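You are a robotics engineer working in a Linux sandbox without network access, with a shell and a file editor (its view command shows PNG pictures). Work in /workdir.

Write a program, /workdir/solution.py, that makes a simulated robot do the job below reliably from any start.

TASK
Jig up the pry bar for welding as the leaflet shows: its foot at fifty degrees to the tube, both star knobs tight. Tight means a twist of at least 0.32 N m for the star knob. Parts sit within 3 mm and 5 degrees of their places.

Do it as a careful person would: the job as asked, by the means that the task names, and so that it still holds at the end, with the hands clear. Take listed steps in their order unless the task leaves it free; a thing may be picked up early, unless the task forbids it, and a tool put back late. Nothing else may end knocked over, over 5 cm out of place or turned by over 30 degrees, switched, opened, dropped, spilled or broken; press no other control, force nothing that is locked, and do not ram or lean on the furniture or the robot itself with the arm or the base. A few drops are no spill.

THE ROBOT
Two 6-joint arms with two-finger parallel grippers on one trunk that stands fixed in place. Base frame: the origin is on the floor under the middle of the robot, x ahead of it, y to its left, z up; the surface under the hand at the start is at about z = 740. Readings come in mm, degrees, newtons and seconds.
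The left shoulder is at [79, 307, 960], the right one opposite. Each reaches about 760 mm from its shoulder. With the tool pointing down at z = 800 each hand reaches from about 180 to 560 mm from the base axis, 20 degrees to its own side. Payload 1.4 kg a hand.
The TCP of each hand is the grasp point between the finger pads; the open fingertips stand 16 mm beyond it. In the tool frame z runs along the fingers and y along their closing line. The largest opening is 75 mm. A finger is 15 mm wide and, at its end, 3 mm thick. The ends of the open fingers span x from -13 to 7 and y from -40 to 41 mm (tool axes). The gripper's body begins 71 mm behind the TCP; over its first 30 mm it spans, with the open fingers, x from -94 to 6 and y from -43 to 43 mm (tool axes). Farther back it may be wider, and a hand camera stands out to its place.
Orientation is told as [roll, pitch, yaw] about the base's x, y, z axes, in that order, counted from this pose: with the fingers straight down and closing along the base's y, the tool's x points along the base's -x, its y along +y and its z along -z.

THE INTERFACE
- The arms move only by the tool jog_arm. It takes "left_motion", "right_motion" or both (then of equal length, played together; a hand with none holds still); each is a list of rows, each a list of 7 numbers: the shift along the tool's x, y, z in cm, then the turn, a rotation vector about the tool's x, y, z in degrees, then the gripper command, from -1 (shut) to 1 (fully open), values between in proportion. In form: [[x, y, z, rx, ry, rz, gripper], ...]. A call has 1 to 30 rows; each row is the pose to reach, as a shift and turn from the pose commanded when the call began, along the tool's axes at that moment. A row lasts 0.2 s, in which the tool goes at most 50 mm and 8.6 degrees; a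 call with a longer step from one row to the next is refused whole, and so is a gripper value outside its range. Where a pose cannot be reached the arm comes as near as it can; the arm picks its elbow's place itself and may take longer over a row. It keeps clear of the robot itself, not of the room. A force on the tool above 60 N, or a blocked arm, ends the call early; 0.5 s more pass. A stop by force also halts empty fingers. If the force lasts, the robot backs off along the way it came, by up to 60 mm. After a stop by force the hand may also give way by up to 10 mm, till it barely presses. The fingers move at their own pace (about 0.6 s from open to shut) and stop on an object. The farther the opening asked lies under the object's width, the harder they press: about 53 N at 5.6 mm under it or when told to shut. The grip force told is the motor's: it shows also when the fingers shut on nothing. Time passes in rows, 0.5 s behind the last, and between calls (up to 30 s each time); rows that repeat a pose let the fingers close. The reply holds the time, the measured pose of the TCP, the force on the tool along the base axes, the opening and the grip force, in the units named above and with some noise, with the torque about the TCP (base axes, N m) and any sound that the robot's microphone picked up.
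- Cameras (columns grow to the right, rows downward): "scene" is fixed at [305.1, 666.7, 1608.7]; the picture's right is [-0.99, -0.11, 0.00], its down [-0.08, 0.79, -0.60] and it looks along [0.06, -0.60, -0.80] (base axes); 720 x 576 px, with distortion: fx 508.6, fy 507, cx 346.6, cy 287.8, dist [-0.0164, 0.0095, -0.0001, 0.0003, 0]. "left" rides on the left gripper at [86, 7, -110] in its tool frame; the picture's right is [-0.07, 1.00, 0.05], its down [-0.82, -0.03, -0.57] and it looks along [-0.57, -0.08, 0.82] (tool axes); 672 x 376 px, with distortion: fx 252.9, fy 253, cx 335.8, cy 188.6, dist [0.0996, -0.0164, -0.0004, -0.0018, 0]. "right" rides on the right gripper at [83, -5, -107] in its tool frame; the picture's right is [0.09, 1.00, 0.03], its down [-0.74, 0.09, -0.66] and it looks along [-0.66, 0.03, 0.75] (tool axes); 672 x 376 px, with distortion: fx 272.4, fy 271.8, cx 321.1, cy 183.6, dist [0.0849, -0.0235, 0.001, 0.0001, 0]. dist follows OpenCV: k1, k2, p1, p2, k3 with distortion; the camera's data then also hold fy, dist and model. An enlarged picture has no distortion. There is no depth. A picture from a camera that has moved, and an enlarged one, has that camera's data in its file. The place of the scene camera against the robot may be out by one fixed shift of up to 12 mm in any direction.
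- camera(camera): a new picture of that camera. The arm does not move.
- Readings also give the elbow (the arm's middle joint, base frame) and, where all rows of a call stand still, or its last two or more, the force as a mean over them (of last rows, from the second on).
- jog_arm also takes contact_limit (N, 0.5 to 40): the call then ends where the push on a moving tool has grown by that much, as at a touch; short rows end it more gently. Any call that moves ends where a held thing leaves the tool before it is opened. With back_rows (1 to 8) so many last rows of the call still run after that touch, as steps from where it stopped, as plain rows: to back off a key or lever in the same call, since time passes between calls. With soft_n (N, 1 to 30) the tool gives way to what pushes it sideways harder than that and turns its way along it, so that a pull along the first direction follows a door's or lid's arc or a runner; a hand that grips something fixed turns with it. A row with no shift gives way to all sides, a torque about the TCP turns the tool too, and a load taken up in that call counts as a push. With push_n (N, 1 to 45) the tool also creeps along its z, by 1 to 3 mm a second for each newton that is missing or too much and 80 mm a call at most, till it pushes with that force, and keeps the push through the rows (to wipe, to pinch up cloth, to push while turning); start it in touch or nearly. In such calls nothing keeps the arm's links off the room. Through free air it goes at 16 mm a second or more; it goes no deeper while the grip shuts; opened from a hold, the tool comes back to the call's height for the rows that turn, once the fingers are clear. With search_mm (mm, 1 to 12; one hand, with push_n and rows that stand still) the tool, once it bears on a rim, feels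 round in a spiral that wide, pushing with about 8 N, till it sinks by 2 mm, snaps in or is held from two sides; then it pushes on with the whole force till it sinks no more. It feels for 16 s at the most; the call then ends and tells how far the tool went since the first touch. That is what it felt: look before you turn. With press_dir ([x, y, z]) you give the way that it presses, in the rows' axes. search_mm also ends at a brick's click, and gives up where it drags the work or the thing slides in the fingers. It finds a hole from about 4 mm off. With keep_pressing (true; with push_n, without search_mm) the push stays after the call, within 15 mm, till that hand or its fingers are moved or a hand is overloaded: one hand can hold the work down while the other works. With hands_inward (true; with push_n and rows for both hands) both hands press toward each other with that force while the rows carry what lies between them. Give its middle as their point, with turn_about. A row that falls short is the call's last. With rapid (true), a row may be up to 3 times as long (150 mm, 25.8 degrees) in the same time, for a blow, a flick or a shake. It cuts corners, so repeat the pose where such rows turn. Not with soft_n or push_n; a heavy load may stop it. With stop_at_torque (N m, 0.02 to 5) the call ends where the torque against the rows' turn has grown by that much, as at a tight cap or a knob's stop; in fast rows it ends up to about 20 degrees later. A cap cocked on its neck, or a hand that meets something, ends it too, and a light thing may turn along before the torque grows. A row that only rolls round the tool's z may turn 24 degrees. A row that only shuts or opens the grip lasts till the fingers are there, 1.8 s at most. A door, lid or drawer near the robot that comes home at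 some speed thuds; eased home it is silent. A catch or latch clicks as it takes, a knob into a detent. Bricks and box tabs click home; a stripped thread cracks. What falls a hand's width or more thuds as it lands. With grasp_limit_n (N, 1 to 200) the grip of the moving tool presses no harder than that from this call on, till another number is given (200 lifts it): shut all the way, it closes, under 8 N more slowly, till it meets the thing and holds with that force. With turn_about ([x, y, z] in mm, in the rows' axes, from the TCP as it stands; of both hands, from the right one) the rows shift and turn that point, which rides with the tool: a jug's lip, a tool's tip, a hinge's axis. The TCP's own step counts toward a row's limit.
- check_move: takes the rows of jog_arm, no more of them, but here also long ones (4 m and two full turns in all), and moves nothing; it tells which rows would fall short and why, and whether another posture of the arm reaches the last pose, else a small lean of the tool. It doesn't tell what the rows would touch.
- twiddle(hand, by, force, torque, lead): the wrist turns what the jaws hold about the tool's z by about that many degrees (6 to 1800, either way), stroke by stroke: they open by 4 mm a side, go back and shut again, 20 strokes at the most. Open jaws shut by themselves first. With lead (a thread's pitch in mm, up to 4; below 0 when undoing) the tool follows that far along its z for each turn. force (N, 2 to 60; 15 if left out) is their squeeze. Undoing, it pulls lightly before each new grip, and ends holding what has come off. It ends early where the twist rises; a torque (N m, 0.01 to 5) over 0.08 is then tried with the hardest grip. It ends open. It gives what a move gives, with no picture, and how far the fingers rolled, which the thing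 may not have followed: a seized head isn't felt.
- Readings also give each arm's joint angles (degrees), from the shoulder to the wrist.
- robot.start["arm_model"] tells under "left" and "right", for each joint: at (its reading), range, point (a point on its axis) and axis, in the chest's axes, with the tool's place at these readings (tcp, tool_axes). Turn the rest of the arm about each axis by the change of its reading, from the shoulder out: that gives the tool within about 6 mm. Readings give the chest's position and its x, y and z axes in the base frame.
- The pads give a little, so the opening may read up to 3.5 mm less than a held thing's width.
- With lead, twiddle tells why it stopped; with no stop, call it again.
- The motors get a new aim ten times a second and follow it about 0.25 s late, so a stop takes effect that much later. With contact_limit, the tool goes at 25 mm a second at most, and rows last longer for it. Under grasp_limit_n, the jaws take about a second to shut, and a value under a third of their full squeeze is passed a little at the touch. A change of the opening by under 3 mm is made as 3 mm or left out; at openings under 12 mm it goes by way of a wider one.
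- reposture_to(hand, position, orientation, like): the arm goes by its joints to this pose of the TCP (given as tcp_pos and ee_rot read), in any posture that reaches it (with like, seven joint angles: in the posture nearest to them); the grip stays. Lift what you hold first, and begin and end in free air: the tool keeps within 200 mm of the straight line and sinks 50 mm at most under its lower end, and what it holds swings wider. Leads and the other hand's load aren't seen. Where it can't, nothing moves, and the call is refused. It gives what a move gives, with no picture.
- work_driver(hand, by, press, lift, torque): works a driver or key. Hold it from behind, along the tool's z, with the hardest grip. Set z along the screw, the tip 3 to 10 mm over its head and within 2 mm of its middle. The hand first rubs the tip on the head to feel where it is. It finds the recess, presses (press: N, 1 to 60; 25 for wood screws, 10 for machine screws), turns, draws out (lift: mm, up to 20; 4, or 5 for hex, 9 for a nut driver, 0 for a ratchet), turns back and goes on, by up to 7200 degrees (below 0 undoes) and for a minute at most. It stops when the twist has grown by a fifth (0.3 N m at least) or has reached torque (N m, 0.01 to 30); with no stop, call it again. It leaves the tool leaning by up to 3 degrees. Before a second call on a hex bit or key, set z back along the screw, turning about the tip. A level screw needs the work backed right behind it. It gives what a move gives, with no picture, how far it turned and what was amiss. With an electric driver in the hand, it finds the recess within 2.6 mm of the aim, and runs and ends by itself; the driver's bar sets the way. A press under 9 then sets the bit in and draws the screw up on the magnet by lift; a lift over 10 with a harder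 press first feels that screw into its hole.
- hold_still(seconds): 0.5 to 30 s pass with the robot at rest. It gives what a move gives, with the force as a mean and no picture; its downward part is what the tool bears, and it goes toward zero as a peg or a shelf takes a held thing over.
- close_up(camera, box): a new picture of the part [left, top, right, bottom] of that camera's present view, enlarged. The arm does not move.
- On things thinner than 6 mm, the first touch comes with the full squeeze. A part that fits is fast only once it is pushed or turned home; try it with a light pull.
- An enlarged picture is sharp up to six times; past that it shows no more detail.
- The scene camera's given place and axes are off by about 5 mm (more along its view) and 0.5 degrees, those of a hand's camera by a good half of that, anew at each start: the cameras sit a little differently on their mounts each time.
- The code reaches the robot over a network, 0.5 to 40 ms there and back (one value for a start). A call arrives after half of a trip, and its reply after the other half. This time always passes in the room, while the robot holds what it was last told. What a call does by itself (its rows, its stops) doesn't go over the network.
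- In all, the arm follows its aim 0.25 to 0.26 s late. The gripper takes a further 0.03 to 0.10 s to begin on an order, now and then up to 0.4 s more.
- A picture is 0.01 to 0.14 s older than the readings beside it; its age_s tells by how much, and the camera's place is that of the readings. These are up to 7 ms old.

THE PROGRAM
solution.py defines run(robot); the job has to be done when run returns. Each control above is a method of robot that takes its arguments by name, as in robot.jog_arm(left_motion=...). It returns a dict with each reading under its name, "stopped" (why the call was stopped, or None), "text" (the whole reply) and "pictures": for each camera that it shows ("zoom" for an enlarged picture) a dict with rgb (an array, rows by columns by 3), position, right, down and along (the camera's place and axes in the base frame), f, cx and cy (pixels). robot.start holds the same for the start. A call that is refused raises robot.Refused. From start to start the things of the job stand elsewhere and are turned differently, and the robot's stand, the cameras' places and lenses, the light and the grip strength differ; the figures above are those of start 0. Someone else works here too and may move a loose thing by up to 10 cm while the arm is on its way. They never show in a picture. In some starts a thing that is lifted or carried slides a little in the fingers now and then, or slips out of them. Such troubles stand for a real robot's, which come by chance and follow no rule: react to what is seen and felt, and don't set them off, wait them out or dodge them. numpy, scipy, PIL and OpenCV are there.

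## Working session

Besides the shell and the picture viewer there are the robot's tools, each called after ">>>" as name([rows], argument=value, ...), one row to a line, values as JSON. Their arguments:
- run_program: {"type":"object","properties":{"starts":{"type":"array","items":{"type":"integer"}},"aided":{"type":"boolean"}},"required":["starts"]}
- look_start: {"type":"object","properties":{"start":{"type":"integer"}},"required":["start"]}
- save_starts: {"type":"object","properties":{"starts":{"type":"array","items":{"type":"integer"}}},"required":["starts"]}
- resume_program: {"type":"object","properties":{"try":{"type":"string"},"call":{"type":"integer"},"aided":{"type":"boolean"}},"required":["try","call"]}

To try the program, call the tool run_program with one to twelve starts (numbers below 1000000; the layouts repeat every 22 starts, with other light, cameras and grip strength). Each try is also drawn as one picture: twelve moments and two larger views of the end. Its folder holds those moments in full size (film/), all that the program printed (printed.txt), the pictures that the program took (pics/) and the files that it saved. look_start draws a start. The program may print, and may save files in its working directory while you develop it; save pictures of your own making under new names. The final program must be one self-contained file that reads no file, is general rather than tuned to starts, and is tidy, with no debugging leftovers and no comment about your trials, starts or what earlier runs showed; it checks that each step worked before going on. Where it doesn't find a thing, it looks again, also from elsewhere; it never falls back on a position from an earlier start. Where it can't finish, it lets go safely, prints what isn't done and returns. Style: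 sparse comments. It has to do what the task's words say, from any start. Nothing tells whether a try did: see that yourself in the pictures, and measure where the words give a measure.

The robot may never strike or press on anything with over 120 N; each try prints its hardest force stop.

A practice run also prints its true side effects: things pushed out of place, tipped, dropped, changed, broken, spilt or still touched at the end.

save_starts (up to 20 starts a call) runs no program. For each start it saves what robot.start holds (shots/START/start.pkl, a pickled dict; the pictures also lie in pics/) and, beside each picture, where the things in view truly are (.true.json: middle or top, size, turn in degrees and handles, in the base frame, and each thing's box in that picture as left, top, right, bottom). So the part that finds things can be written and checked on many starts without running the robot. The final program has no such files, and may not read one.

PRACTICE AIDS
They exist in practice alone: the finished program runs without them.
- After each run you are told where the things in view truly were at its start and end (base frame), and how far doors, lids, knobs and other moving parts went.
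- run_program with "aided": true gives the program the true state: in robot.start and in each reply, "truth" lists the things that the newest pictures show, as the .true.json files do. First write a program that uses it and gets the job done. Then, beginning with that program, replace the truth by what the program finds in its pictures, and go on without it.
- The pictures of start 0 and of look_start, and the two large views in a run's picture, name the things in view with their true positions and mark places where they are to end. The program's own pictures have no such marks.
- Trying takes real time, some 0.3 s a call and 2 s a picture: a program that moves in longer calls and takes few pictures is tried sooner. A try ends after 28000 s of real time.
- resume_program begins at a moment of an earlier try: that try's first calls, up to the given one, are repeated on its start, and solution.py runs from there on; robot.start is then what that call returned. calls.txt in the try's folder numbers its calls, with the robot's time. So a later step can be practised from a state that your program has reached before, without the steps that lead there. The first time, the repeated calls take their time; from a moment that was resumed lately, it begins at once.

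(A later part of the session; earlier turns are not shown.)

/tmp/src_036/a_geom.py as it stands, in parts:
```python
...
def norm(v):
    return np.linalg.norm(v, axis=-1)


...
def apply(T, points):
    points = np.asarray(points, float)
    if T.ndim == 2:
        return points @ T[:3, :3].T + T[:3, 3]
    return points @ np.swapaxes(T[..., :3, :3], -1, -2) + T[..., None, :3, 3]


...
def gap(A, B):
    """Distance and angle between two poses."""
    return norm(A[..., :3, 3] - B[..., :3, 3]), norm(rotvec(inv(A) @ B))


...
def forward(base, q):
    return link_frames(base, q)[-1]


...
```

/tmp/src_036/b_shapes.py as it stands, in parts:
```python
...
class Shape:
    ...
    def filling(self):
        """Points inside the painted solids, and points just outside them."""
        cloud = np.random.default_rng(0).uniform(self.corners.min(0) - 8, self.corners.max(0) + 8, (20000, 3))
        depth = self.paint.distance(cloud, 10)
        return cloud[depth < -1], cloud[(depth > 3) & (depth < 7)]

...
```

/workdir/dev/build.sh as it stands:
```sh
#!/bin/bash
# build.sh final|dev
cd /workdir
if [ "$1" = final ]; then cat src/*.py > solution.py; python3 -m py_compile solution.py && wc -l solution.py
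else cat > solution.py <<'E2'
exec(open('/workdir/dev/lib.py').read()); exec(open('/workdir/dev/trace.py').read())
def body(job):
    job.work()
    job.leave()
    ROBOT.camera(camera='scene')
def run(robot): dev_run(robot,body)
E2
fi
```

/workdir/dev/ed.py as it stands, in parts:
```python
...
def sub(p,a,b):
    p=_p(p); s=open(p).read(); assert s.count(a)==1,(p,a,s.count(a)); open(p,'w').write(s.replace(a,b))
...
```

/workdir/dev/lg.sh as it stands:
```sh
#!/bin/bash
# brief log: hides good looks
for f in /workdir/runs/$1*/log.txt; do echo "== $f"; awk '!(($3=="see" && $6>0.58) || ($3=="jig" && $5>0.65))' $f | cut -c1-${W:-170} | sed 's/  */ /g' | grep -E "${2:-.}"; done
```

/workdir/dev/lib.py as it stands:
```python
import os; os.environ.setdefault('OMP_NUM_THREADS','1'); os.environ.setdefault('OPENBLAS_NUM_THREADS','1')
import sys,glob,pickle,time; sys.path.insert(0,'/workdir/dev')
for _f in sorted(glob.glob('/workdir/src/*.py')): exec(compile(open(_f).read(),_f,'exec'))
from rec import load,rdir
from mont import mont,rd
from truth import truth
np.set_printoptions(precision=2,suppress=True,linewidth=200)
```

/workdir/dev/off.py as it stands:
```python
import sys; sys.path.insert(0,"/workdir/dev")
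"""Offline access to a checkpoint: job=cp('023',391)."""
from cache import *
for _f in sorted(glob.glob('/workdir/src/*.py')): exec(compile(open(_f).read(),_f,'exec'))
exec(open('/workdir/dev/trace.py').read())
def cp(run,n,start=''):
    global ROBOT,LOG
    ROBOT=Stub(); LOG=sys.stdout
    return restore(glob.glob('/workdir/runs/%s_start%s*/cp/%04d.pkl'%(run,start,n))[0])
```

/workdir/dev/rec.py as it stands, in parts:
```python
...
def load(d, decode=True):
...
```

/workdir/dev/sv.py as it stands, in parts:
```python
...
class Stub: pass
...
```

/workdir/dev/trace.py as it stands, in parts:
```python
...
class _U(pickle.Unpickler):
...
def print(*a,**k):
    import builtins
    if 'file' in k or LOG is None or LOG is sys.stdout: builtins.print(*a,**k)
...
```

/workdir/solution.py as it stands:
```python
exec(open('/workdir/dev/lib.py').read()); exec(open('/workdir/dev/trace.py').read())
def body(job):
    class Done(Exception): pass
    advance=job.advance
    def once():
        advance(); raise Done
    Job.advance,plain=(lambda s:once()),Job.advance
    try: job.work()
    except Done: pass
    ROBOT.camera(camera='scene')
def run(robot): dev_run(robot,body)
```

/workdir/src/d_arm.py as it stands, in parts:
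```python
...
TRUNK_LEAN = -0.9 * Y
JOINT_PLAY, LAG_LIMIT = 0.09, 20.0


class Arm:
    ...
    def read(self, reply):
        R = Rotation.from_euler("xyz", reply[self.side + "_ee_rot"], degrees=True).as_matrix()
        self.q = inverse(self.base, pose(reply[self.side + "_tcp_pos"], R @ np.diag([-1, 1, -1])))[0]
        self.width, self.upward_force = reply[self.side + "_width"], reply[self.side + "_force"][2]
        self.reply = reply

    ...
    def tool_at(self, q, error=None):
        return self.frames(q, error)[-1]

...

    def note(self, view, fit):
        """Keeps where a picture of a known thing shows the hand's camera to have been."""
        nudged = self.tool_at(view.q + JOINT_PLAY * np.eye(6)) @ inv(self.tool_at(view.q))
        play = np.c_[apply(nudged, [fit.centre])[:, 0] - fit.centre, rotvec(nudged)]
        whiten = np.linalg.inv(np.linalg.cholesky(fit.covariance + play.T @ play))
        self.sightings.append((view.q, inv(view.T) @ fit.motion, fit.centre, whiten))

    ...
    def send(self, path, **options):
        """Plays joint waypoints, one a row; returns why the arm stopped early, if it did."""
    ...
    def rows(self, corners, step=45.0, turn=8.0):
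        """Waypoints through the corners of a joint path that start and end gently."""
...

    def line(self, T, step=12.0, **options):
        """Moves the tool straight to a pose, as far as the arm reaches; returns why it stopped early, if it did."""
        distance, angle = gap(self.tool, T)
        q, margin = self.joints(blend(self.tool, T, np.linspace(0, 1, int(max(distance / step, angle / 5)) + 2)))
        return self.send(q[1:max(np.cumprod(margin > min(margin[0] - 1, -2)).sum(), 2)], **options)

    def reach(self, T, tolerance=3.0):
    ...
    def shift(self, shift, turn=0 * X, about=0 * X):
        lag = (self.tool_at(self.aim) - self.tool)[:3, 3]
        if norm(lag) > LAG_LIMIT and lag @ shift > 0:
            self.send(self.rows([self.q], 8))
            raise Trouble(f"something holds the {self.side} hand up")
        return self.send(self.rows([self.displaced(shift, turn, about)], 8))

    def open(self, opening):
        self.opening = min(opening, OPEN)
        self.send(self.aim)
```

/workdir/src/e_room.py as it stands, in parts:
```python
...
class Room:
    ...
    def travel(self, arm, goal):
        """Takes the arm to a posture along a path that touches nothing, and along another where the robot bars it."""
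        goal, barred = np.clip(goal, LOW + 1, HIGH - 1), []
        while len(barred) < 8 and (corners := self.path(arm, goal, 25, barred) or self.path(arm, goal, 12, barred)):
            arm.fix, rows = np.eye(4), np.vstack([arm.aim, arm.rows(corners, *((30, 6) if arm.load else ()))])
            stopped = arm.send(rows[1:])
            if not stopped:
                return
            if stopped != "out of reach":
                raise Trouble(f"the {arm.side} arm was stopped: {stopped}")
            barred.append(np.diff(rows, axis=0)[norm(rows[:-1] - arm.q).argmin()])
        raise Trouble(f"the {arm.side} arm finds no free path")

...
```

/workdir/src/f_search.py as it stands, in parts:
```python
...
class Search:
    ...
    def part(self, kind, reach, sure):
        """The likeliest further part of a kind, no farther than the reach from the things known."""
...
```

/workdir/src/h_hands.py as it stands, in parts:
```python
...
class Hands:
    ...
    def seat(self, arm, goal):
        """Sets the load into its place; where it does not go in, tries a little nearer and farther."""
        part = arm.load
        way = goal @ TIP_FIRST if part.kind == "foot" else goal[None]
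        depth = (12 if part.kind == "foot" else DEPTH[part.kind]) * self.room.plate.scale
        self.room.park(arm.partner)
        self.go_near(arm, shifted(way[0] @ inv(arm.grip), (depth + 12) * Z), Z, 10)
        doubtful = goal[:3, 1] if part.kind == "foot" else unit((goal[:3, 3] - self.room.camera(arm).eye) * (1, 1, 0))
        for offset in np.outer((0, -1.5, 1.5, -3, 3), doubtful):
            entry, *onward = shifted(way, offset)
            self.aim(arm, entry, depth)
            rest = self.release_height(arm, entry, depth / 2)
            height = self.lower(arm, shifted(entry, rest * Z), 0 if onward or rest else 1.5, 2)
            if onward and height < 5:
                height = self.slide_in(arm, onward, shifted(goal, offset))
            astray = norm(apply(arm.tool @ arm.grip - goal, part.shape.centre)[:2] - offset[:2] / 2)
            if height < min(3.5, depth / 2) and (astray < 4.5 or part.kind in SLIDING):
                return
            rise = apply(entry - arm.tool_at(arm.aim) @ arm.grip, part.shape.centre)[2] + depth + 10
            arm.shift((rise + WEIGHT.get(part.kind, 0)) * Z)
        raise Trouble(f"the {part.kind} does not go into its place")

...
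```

```bash
cd /workdir && sed -n '/^def link_frames/,/^def inverse/p' src/a_geom.py; sed -n '/^def nudge/,$p' src/a_geom.py; grep -n "def filling" -A12 src/b_shapes.py; grep -n "WEIGHT" src/*.py | cut -c1-150; cd dev; cat > /tmp/q4.py <<'E'
exec(open('/workdir/dev/off.py').read())
np.set_printoptions(precision=2,suppress=True,linewidth=170)
ROBOT=Stub(); rows=[]
for f in sorted(glob.glob('/workdir/runs/0[34][19]_start*/cp/*.pkl')):
    try: d=_U(open(f,'rb')).load()
    except Exception as e: continue
    for a in d['room'].arms:
        if a.load:
            com=apply(a.grip,a.load.shape.filling[0].mean(0))
            h=lambda q:apply(forward(a.base,q),[com])[...,0,2]
            lever=-np.degrees((h(a.q+0.01*np.eye(6))-h(a.q))/0.01)/1000
            rows.append((a.load.kind,f.split('/')[3],lever,a.q-a.aim))
pickle.dump(rows,open('/tmp/sag.pkl','wb'))
for k in KIT:
    L=np.array([r[2] for r in rows if r[0]==k]); D=np.array([r[3] for r in rows if r[0]==k])
    s=(L*D).sum(0)/((L*L).sum(0)+1e-9)
    print(k,len(L),s,(D-L*s).std(0),np.abs(L).mean(0))
E
time python /tmp/q4.py
```

```text
def link_frames(base, q):
    """Frames of the six joints and the tool for joint angles in this file's convention."""
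    q = np.asarray(q, float)
    bend = np.radians(FOREARM_BEND)
    chain = [(base, Z), (SHOULDER * X, Y), (UPPER_ARM * Z, Y),
             (FOREARM * np.array([-np.sin(bend), 0, np.cos(bend)]), Y), (WRIST * Z, X), (0 * Z, Z)]
    T, frames = np.eye(4), []
    for i, (offset, axis) in enumerate(chain):
        T = T @ pose(offset, rot(q[..., i, None] * axis))
        frames.append(T)
    return frames + [T @ pose(TOOL)]


def forward(base, q):
    return link_frames(base, q)[-1]


def nudge(q, shift):
    """The small change of the joints that shifts the tool without turning it."""
    *joints, tool = link_frames(0 * X, q)
    axes = [frame[..., :3, :3] @ axis for frame, axis in zip(joints, (Z, Y, Y, Y, X, Z))]
    moves = np.stack([np.cross(axis, (tool - frame)[..., :3, 3]) for frame, axis in zip(joints, axes)], -2)
    J = np.concatenate([moves, 1000 * np.stack(axes, -2)], -1)
    return np.degrees(np.linalg.solve(J @ np.swapaxes(J, -1, -2) + 100 * np.eye(6), (moves @ shift)[..., None])[..., 0])


def inverse(base, T):
def nudge(q, shift):
    """The small change of the joints that shifts the tool without turning it."""
    *joints, tool = link_frames(0 * X, q)
    axes = [frame[..., :3, :3] @ axis for frame, axis in zip(joints, (Z, Y, Y, Y, X, Z))]
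    moves = np.stack([np.cross(axis, (tool - frame)[..., :3, 3]) for frame, axis in zip(joints, axes)], -2)
    J = np.concatenate([moves, 1000 * np.stack(axes, -2)], -1)
    return np.degrees(np.linalg.solve(J @ np.swapaxes(J, -1, -2) + 100 * np.eye(6), (moves @ shift)[..., None])[..., 0])


def inverse(base, T):
    """Joint angles for tool poses, and their least distance from a joint's end in degrees."""
    R = T[..., :3, :3]
    w = T[..., :3, 3] - R @ TOOL - base
    pan = np.arctan2(w[..., 1], w[..., 0])
    out = np.stack([np.cos(pan), np.sin(pan), 0 * pan], -1)
    side = np.cross(Z, out)
    pitch = np.arctan2((R[..., 2] * out).sum(-1), R[..., 2, 2]) % (2 * np.pi)
    swing = -np.arcsin(np.clip((R[..., 2] * side).sum(-1), -1, 1))
    roll = np.arctan2((R[..., 0] * side).sum(-1), (R[..., 1] * side).sum(-1))
    r = norm(w[..., :2]) - SHOULDER - WRIST * np.sin(pitch)
    h = w[..., 2] - WRIST * np.cos(pitch)
    cosine = (r * r + h * h - UPPER_ARM ** 2 - FOREARM ** 2) / (2 * UPPER_ARM * FOREARM)
    fold = np.arccos(np.clip(cosine, -1, 1))
    lift = np.arctan2(r, h) - np.arctan2(FOREARM * np.sin(fold), UPPER_ARM + FOREARM * np.cos(fold))
    elbow = fold + np.radians(FOREARM_BEND)
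    q = np.degrees(np.stack([pan, lift, elbow, pitch - lift - elbow, swing, roll], -1))
    spare = UPPER_ARM + FOREARM - np.hypot(r, h)
    return q, np.minimum(np.minimum(q - LOW, HIGH - q).min(-1), spare / 2)
170:    def filling(self):
171-        """Points inside the painted solids, and points just outside them."""
172-        cloud = np.random.default_rng(0).uniform(self.corners.min(0) - 8, self.corners.max(0) + 8, (20000, 3))
173-        depth = self.paint.distance(cloud, 10)
174-        return cloud[depth < -1], cloud[(depth > 3) & (depth < 7)]
175-
176-    @functools.cached_property
177-    def aspects(self):
178-        """For each way of looking: some edge points, their directions, the outward ways, and the edges' length."""
179-        table = []
180-        for way in LOOKS:
181-            i, outward = self.visible(self.centre + (300 + 2 * self.radius) * way)
182-            lengths = np.cumsum(self.lengths[i] * norm(np.cross(self.tangents[i], way)))
src/g_plan.py:11:WEIGHT = {"tube": 4.0, "foot": 6.5, "block": 4.0, "strap": 2.0, "saddle": 1.5}
src/g_plan.py:64:            cost = (5 + WEIGHT.get(kind, 0.8) * lever / 12) / spread + {0: 0, 1: 1.5}.get(way[2], EDGE_GRIP_COST)
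src/h_hands.py:179:        pressed = arm.upward_force + 6 + 3 * WEIGHT.get(part.kind, 0)
src/h_hands.py:289:            arm.shift((rise + WEIGHT.get(part.kind, 0)) * Z)
src/i_job.py:16:SLEEVE_WEIGHTS = np.array([0.4, 0.4, 1])
src/i_job.py:83:        goals, weights = self.goals(place), SLEEVE_WEIGHTS if part.kind == "sleeve" else 1
block 48 [0.   0.47 0.31 6.82 2.39 2.44] [0.18 0.36 0.45 0.95 0.23 0.27] [0.   0.4  0.25 0.09 0.04 0.01]
strap 117 [0.   0.48 0.14 6.92 4.89 3.66] [0.15 0.31 0.48 0.53 0.2  0.29] [0.   0.45 0.28 0.11 0.06 0.01]
saddle 80 [-0.    0.65  0.55  5.74  4.42  1.61] [0.1  0.25 0.45 0.37 0.16 0.15] [0.   0.44 0.26 0.07 0.06 0.01]
pin 105 [-0.    0.53  0.42  2.06  0.16 -0.87] [0.14 0.25 0.43 0.44 0.15 0.18] [0.   0.41 0.24 0.06 0.04 0.01]
tube 47 [-0.    0.73  0.53 12.58 12.36 10.43] [0.1  0.42 0.91 0.74 0.32 0.24] [0.   0.46 0.29 0.09 0.04 0.01]
knob 45 [ 0.    0.56 -0.02 -0.19  0.54 -1.09] [0.08 0.45 1.09 0.62 0.08 0.06] [0.   0.52 0.29 0.07 0.04 0.  ]
chill 29 [ 0.    0.54  0.71  1.2   1.12 -6.34] [0.08 0.19 0.31 0.29 0.12 0.05] [0.   0.5  0.29 0.06 0.04 0.  ]
foot 57 [-0.    0.87  1.77 15.72 19.15 14.43] [0.13 0.25 0.52 1.02 0.46 0.25] [0.   0.43 0.27 0.08 0.03 0.01]
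sleeve 39 [-0.    0.29  1.34 -0.86 -0.37 -7.27] [0.1  0.26 0.48 0.34 0.11 0.09] [0.   0.46 0.25 0.05 0.05 0.  ]
real	0m35.328s
user	0m4.786s
sys	0m3.763s
```

```bash
cd /workdir && python - <<'E'
exec(open('/workdir/dev/ed.py').read())
sub('g','''WEIGHT = {"tube": 4.0, "foot": 6.5, "block": 4.0, "strap": 2.0, "saddle": 1.5}
''','')
sub('d','''JOINT_PLAY, LAG_LIMIT = 0.09, 20.0
''','''JOINT_PLAY, LAG_LIMIT = 0.09, 22.0
# The weights of the heavier parts in N, and by how many degrees a N m bends each joint.
WEIGHT = {"tube": 4.0, "foot": 6.5, "block": 3.0, "strap": 2.0, "saddle": 1.5}
SOFTNESS = np.array([0, 0.1, 0.2, 2.6, 2.6, 2.6])
''')
sub('d','''    def note(self, view, fit):''','''    def droop(self, q):
        """By how much the joints give under the load in these postures."""
        if not self.load:
            return 0 * q
        nudged = forward(self.base, q[..., None, :] + np.eye(7, 6) / 10) @ self.grip
        heights = apply(nudged, [self.load.shape.filling[0].mean(0)])[..., 0, 2]
        return np.degrees(heights[..., 6:] - heights[..., :6]) / 100 * WEIGHT.get(self.load.kind, 0) * SOFTNESS

    def note(self, view, fit):''')
sub('d','''        return self.send(q[1:max(np.cumprod(margin > min(margin[0] - 1, -2)).sum(), 2)], **options)
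''','''        q = q[1:max(np.cumprod(margin > min(margin[0] - 1, -2)).sum(), 2)]
        return self.send(q - self.droop(q))
''')
sub('d','def line(self, T, step=12.0, **options):','def line(self, T):')
sub('d','max(distance / step, angle / 5)','max(distance / 12, angle / 5)')
sub('d','''        lag = (self.tool_at(self.aim) - self.tool)[:3, 3]
        if norm(lag) > LAG_LIMIT and lag @ shift > 0:
            self.send(self.rows([self.q], 8))''','''        at_ease = self.q - self.droop(self.q)
        lag = (self.tool_at(self.aim) - self.tool_at(at_ease))[:3, 3]
        if norm(lag) > LAG_LIMIT and lag @ shift > 0:
            self.send(self.rows([at_ease], 8))''')
sub('e','''            arm.fix, rows = np.eye(4), np.vstack([arm.aim, arm.rows(corners, *((30, 6) if arm.load else ()))])
''','''            arm.fix, corners = np.eye(4), corners - arm.droop(np.array(corners))
            rows = np.vstack([arm.aim, arm.rows(corners, *((30, 6) if arm.load else ()))])
''')
sub('h','''            rise = apply(entry - arm.tool_at(arm.aim) @ arm.grip, part.shape.centre)[2] + depth + 10
            arm.shift((rise + WEIGHT.get(part.kind, 0)) * Z)
''','''            hanging = arm.tool_at(arm.aim + arm.droop(arm.q)) @ arm.grip
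            arm.shift((apply(entry - hanging, part.shape.centre)[2] + depth + 10) * Z)
''')
E
grep -n "\.line(" src/*.py; grep -n "^def apply" -A5 src/a_geom.py; cd dev; cat > /tmp/q5.py <<'E'
exec(open('/workdir/dev/off.py').read())
np.set_printoptions(precision=1,suppress=True,linewidth=170)
ROBOT=Stub(); rows=[]
for f in sorted(glob.glob('/workdir/runs/041_start*/cp/*.pkl')):
    d=_U(open(f,'rb')).load()
    for a in d['room'].arms:
        if a.load:
            dr=a.droop(a.q); assert np.allclose(a.droop(np.array([a.q,a.q]))[1],dr)
            rows.append((a.load.kind,norm((a.tool_at(a.aim)-a.tool)[:3,3]),norm((a.tool_at(a.aim)-a.tool_at(a.q-dr))[:3,3]),*gap(a.tool,a.tool_at(a.q-dr))))
for k in WEIGHT:
    A=np.array([r[1:] for r in rows if r[0]==k]); print(k,len(A),A.mean(0),A.max(0))
E
python /tmp/q5.py
```

```text
src/d_arm.py:230:        stopped, last_miss = self.line(T), np.inf if self.load else 12
src/h_hands.py:111:        arm.line(backed(arm.tool, 45))
src/h_hands.py:185:        arm.line(shifted(arm.tool, 35 * Z))
50:def apply(T, points):
51-    points = np.asarray(points, float)
52-    if T.ndim == 2:
53-        return points @ T[:3, :3].T + T[:3, 3]
54-    return points @ np.swapaxes(T[..., :3, :3], -1, -2) + T[..., None, :3, 3]
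55-
tube 21 [6.4 2.6 6.1 1.4] [14.3  8.4 14.5  3.6]
foot 28 [11.   3.8 11.   2.5] [24.7 19.2 23.3  4.8]
block 20 [3.  3.1 4.5 1. ] [7.4 7.2 9.1 2. ]
strap 57 [5.2 2.9 3.8 0.8] [16.8 11.   7.8  1.7]
saddle 31 [5.4 3.4 2.5 0.5] [8.9 6.6 5.  1. ]
```

```bash
cd /workdir; grep -n "^LOW\|^HIGH" src/a_geom.py; grep -v "see \|  jig " runs/041_start93/log.txt | awk '($1>=345 && $1<=390) || ($1>=545 && $1<=640) || ($1>=1000 && $1<=1060)' | grep -v stroke | cut -c1-250 | sed 's/  */ /g'
```

```text
113:LOW = np.array([-148.0, -88, 2, -88, -88, -118])
114:HIGH = np.array([148.0, 118, 175, 88, 88, 118])
 348 443 misfit pin 0.6 mm 0.3 deg [-0.1 -0.5 0.3] E[-0.1 0.5 0.6] t0/0
 349 443 pick pin left cost 7.6 lean 46 [ 565. -158. 769.] [-7. -0. 21.] [ 0.7 0. -0.7]
 360 464 grasped 17.6 of 23.4 [ 1. 1.2 -1. ]
 365 465 seat pin left lean 47
 375 471 aimed [ 0.1 -0.3 20.4] [-0. -0.3 0. ] E[ 0.8 -0.5 0.7] t0/1
 382 478 lowered 16.3/-0.6 13.1/-0.4 10.0/0.1 9.2/2.8 2.6/-0.3 -0.2/0.4 -0.3/1.6 [ 0.7 -0.7 -0.3] [3.5, -0.5, 6.8]
 387 480 misfit pin 1.0 mm 1.8 deg [-1. 0.2 -0.1] E[ 0.6 -0.5 0.2] t2/0
 388 480 PLATE MOVED 1.5 mm 0.23 deg
 388 480 pick block right cost 1.0 lean 0 [ 446. -329. 770.] [37. 2. 19.] [ 0. -0. -1.]
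 547 613 aimed [-2.5 0.1 16.9] [-0.3 -0.1 -0.4] E[-0.3 0.8 -0.4] t8/8
 552 618 lowered 13.6/-2.5 8.8/-3.8 6.7/-2.4 3.6/-2.0 -0.6/-2.7 [ 0. -0.5 -0.4] [1.0, 0.1, -3.2]
 562 626 lowered 11.6/-2.3 8.2/-2.1 5.0/-1.8 1.4/-2.2 [-0.6 0. 1.7] [0.0, 1.0, -3.1]
 567 631 lowered 11.9/-1.7 8.2/-1.6 5.4/-0.8 2.5/-0.1 0.7/0.4 [-1.2 -0.1 1.7] [-0.2, -0.2, -0.4]
 567 631 true up
 587 642 misfit foot 1.1 mm 0.4 deg [ 1. 0.4 -0.2] E[ 1.4 0.4 -0.3] t0/0
 588 642 PLATE MOVED 0.5 mm 0.33 deg
 588 642 MISFIT pin 3.2 mm 0.0 deg [-3.2 0.4 -0. ] E[-1.9 1.2 -0.6] t0/6
 600 661 MISFIT pin 2.2 mm 5.2 deg [-1.2 -0.7 1.7] E[0.6 0. 1.2] t5/6
 612 678 misfit tube 2.1 mm 0.7 deg [-1.6 0.3 1.3] E[1. 0.3 1.2] t1/0
 621 691 misfit sleeve 1.0 mm 0.4 deg [-0.5 -0.4 -0.9] E[ 0.4 -0.5 -0.6] t180/0
 621 691 pick tube left cost 2.6 lean 15 [528. 70. 790.] [-30. -0. 22.] [-0.3 0. -1. ]
 631 699 grasped 36.8 of 36.8 [-1.6 0. -2.6]
1046 1223 > l stopped in row 3 (left hand): the torque grew by the amount asked; the commanded pose is now the measured one
1047 1229 > l stopped in row 12 (left hand): the torque grew by the amount asked; the commanded pose is now the measured one
1049 1230 TIGHT [7.7, -4.0, 2.1] [0.33, 0.55, -0.03]
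1056 1232 misfit knob 1.7 mm 0.8 deg [-1.2 1.2 -0.3] E[ 0.7 -1.6 -0. ] t1/0
1057 1232 PLATE MOVED 1.5 mm 0.48 deg
1057 1232 arc left 16 30
```

```bash
cd /workdir && rm -f resume.txt; dev/build.sh dev; cat solution.py; rm -rf runs/03[0-9]_*/pics runs/04[0-5]_*/pics; df -h . | tail -1
```

```text
exec(open('/workdir/dev/lib.py').read()); exec(open('/workdir/dev/trace.py').read())
def body(job):
    job.work()
    job.leave()
    ROBOT.camera(camera='scene')
def run(robot): dev_run(robot,body)
/dev/vda        252G   52G   30G  64% /
```

>>> run_program(starts=[102,104,108,110,112,113,114,115,116,117,118,119], aided=true)

```text
start 102: the simulator could not run this start; take another

start 104: the program ran to its end; ended at 675 s after 309 calls; force stops 0; side effects: none; picture: runs/046_start104/film.png
truly, at the start (base frame, mm): jig plate middle [535.0, 84.0, 782.0], turned -103.0 degrees; stop pin middle [289.0, -321.0, 762.0], turned 178.0 degrees; stop pin middle [352.0, -125.0, 762.0], turned -11.0 degrees; stop pin middle [301.0, -254.0, 762.0], turned -162.0 degrees; tube saddle middle [316.0, -179.0, 760.0], turned -163.0 degrees; clamp strap middle [472.0, -193.0, 777.0], turned -13.0 degrees; tube saddle middle [402.0, -208.0, 766.0], turned 167.0 degrees; clamp strap middle [535.0, -208.0, 777.0], turned -13.0 degrees; copper chill block middle [420.0, -130.0, 759.0], turned 49.0 degrees; angle block middle [496.0, -319.0, 765.0], turned -13.0 degrees; handle tube middle [611.0, 494.0, 775.0], turned 160.0 degrees; steel sleeve middle [654.0, 434.0, 769.0], turned 18.0 degrees; forged bar foot middle [483.0, 399.0, 774.0], turned 60.0 degrees; star knob middle [613.0, 375.0, 763.0], turned -137.0 degrees; star knob middle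 [686.0, 344.0, 763.0], turned 7.0 degrees; jig parts board middle [455.0, -267.0, 766.0], turned -13.0 degrees
truly, at the end (base frame, mm): jig plate middle [535.0, 84.0, 782.0], turned -103.0 degrees; stop pin middle [289.0, -321.0, 762.0], turned 178.0 degrees; stop pin middle [352.0, -125.0, 762.0], turned -11.0 degrees; stop pin middle [301.0, -254.0, 762.0], turned -162.0 degrees; tube saddle middle [496.0, 128.0, 774.0], turned -103.0 degrees; clamp strap middle [472.0, -194.0, 777.0], turned -13.0 degrees; tube saddle middle [516.0, 216.0, 774.0], turned 77.0 degrees; clamp strap middle [536.0, -208.0, 777.0], turned -13.0 degrees; copper chill block middle [420.0, -131.0, 759.0], turned 49.0 degrees; angle block middle [497.0, -320.0, 765.0], turned -13.0 degrees; handle tube middle [611.0, 494.0, 775.0], turned 160.0 degrees; steel sleeve middle [654.0, 434.0, 769.0], turned 18.0 degrees; forged bar foot middle [483.0, 399.0, 774.0], turned 60.0 degrees; star knob middle [613.0, 375.0, 763.0], turned -137.0 degrees; star knob middle [686.0, 344.0, 763.0], turned 7.0 degrees; bar parts board middle [595.0, 423.0, 752.0], turned -101.0 degrees

start 108: the simulator could not run this start; take another

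start 110: the simulator could not run this start; take another

start 112: the simulator could not run this start; take another

start 113: the simulator could not run this start; take another

start 114: the program ran to its end; ended at 1119 s after 904 calls; force stops 0; side effects: none; picture: runs/046_start114/film.png
truly, at the start (base frame, mm): jig plate middle [533.0, 104.0, 789.0], turned -87.0 degrees; stop pin middle [322.0, -175.0, 771.0], turned 170.0 degrees; stop pin middle [435.0, -328.0, 771.0], turned 11.0 degrees; stop pin middle [628.0, -323.0, 771.0], turned 39.0 degrees; tube saddle middle [470.0, -161.0, 774.0], turned 69.0 degrees; clamp strap middle [545.0, -262.0, 784.0], turned -115.0 degrees; tube saddle middle [545.0, -196.0, 774.0], turned 65.0 degrees; clamp strap middle [532.0, -368.0, 769.0], turned -176.0 degrees; copper chill block middle [612.0, -227.0, 768.0], turned -134.0 degrees; angle block middle [427.0, -259.0, 773.0], turned -115.0 degrees; handle tube middle [579.0, 497.0, 782.0], turned -16.0 degrees; steel sleeve middle [557.0, 391.0, 777.0], turned 75.0 degrees; forged bar foot middle [518.0, 450.0, 782.0], turned -8.0 degrees; star knob middle [631.0, 358.0, 771.0], turned -42.0 degrees; star knob middle [673.0, 326.0, 771.0], turned -14.0 degrees; jig parts board middle [482.0, -233.0, 774.0], turned -115.0 degrees
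truly, at the end (base frame, mm): jig plate middle [533.0, 104.0, 789.0], turned -87.0 degrees; stop pin middle [454.0, 19.0, 783.0], turned 1.0 degrees; stop pin middle [508.0, -39.0, 783.0], turned -99.0 degrees; stop pin middle [480.0, 271.0, 783.0], turned 28.0 degrees; tube saddle middle [483.0, 218.0, 781.0], turned 93.0 degrees; clamp strap middle [521.0, 136.0, 791.0], turned -87.0 degrees; tube saddle middle [487.0, 134.0, 781.0], turned 93.0 degrees; clamp strap middle [517.0, 219.0, 791.0], turned -87.0 degrees; copper chill block middle [490.0, 75.0, 775.0], turned 164.0 degrees; angle block middle [546.0, -5.0, 780.0], turned -86.0 degrees; handle tube middle [488.0, 125.0, 797.0], turned -87.0 degrees; steel sleeve middle [491.0, 75.0, 803.0], turned 41.0 degrees; forged bar foot middle [507.0, -22.0, 794.0], turned -37.0 degrees; star knob middle [521.0, 219.0, 825.0], turned -79.0 degrees; star knob middle [525.0, 136.0, 825.0], turned -95.0 degrees; jig parts board middle [482.0, -233.0, 774.0], turned -115.0 degrees

start 115: the program ran to its end; ended at 1392 s after 1102 calls; force stops 0; side effects: none; picture: runs/046_start115/film.png
truly, at the start (base frame, mm): jig plate middle [506.0, 42.0, 786.0], turned 179.0 degrees; stop pin middle [316.0, -214.0, 768.0], turned -76.0 degrees; stop pin middle [377.0, -114.0, 768.0], turned -148.0 degrees; stop pin middle [571.0, -143.0, 768.0], turned 37.0 degrees; tube saddle middle [308.0, -322.0, 766.0], turned 80.0 degrees; clamp strap middle [569.0, -284.0, 782.0], turned -99.0 degrees; tube saddle middle [551.0, -220.0, 771.0], turned 81.0 degrees; clamp strap middle [559.0, -344.0, 782.0], turned -99.0 degrees; copper chill block middle [625.0, -232.0, 765.0], turned 72.0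 degrees; angle block middle [454.0, -313.0, 770.0], turned -101.0 degrees; handle tube middle [587.0, 469.0, 780.0], turned -179.0 degrees; steel sleeve middle [577.0, 327.0, 775.0], turned 143.0 degrees; forged bar foot middle [484.0, 373.0, 779.0], turned 126.0 degrees; star knob middle [610.0, 348.0, 769.0], turned -65.0 degrees; star knob middle [684.0, 292.0, 769.0], turned -26.0 degrees; bar parts board middle [583.0, 393.0, 759.0], turned -105.0 degrees
truly, at the end (base frame, mm): jig plate middle [506.0, 42.0, 786.0], turned 179.0 degrees; stop pin middle [363.0, 76.0, 780.0], turned 115.0 degrees; stop pin middle [426.0, 126.0, 780.0], turned 12.0 degrees; stop pin middle [676.0, 84.0, 780.0], turned 59.0 degrees; tube saddle middle [623.0, 85.0, 779.0], turned 0.0 degrees; clamp strap middle [622.0, 51.0, 789.0], turned 179.0 degrees; tube saddle middle [539.0, 86.0, 779.0], turned 180.0 degrees; clamp strap middle [538.0, 52.0, 789.0], turned 180.0 degrees; angle block middle [396.0, 36.0, 778.0], turned 179.0 degrees; handle tube middle [529.0, 86.0, 795.0], turned 180.0 degrees; steel sleeve middle [480.0, 86.0, 801.0], turned -94.0 degrees; forged bar foot middle [380.0, 76.0, 792.0], turned -131.0 degrees; star knob middle [589.0, 24.0, 781.0], turned -93.0 degrees; star knob middle [622.0, 46.0, 831.0], turned 70.0 degrees; jig parts board middle [500.0, -273.0, 772.0], turned -99.0 degrees

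start 116: the simulator could not run this start; take another

start 117: the simulator could not run this start; take another

start 118: the simulator could not run this start; take another

start 119: the simulator could not run this start; take another
```

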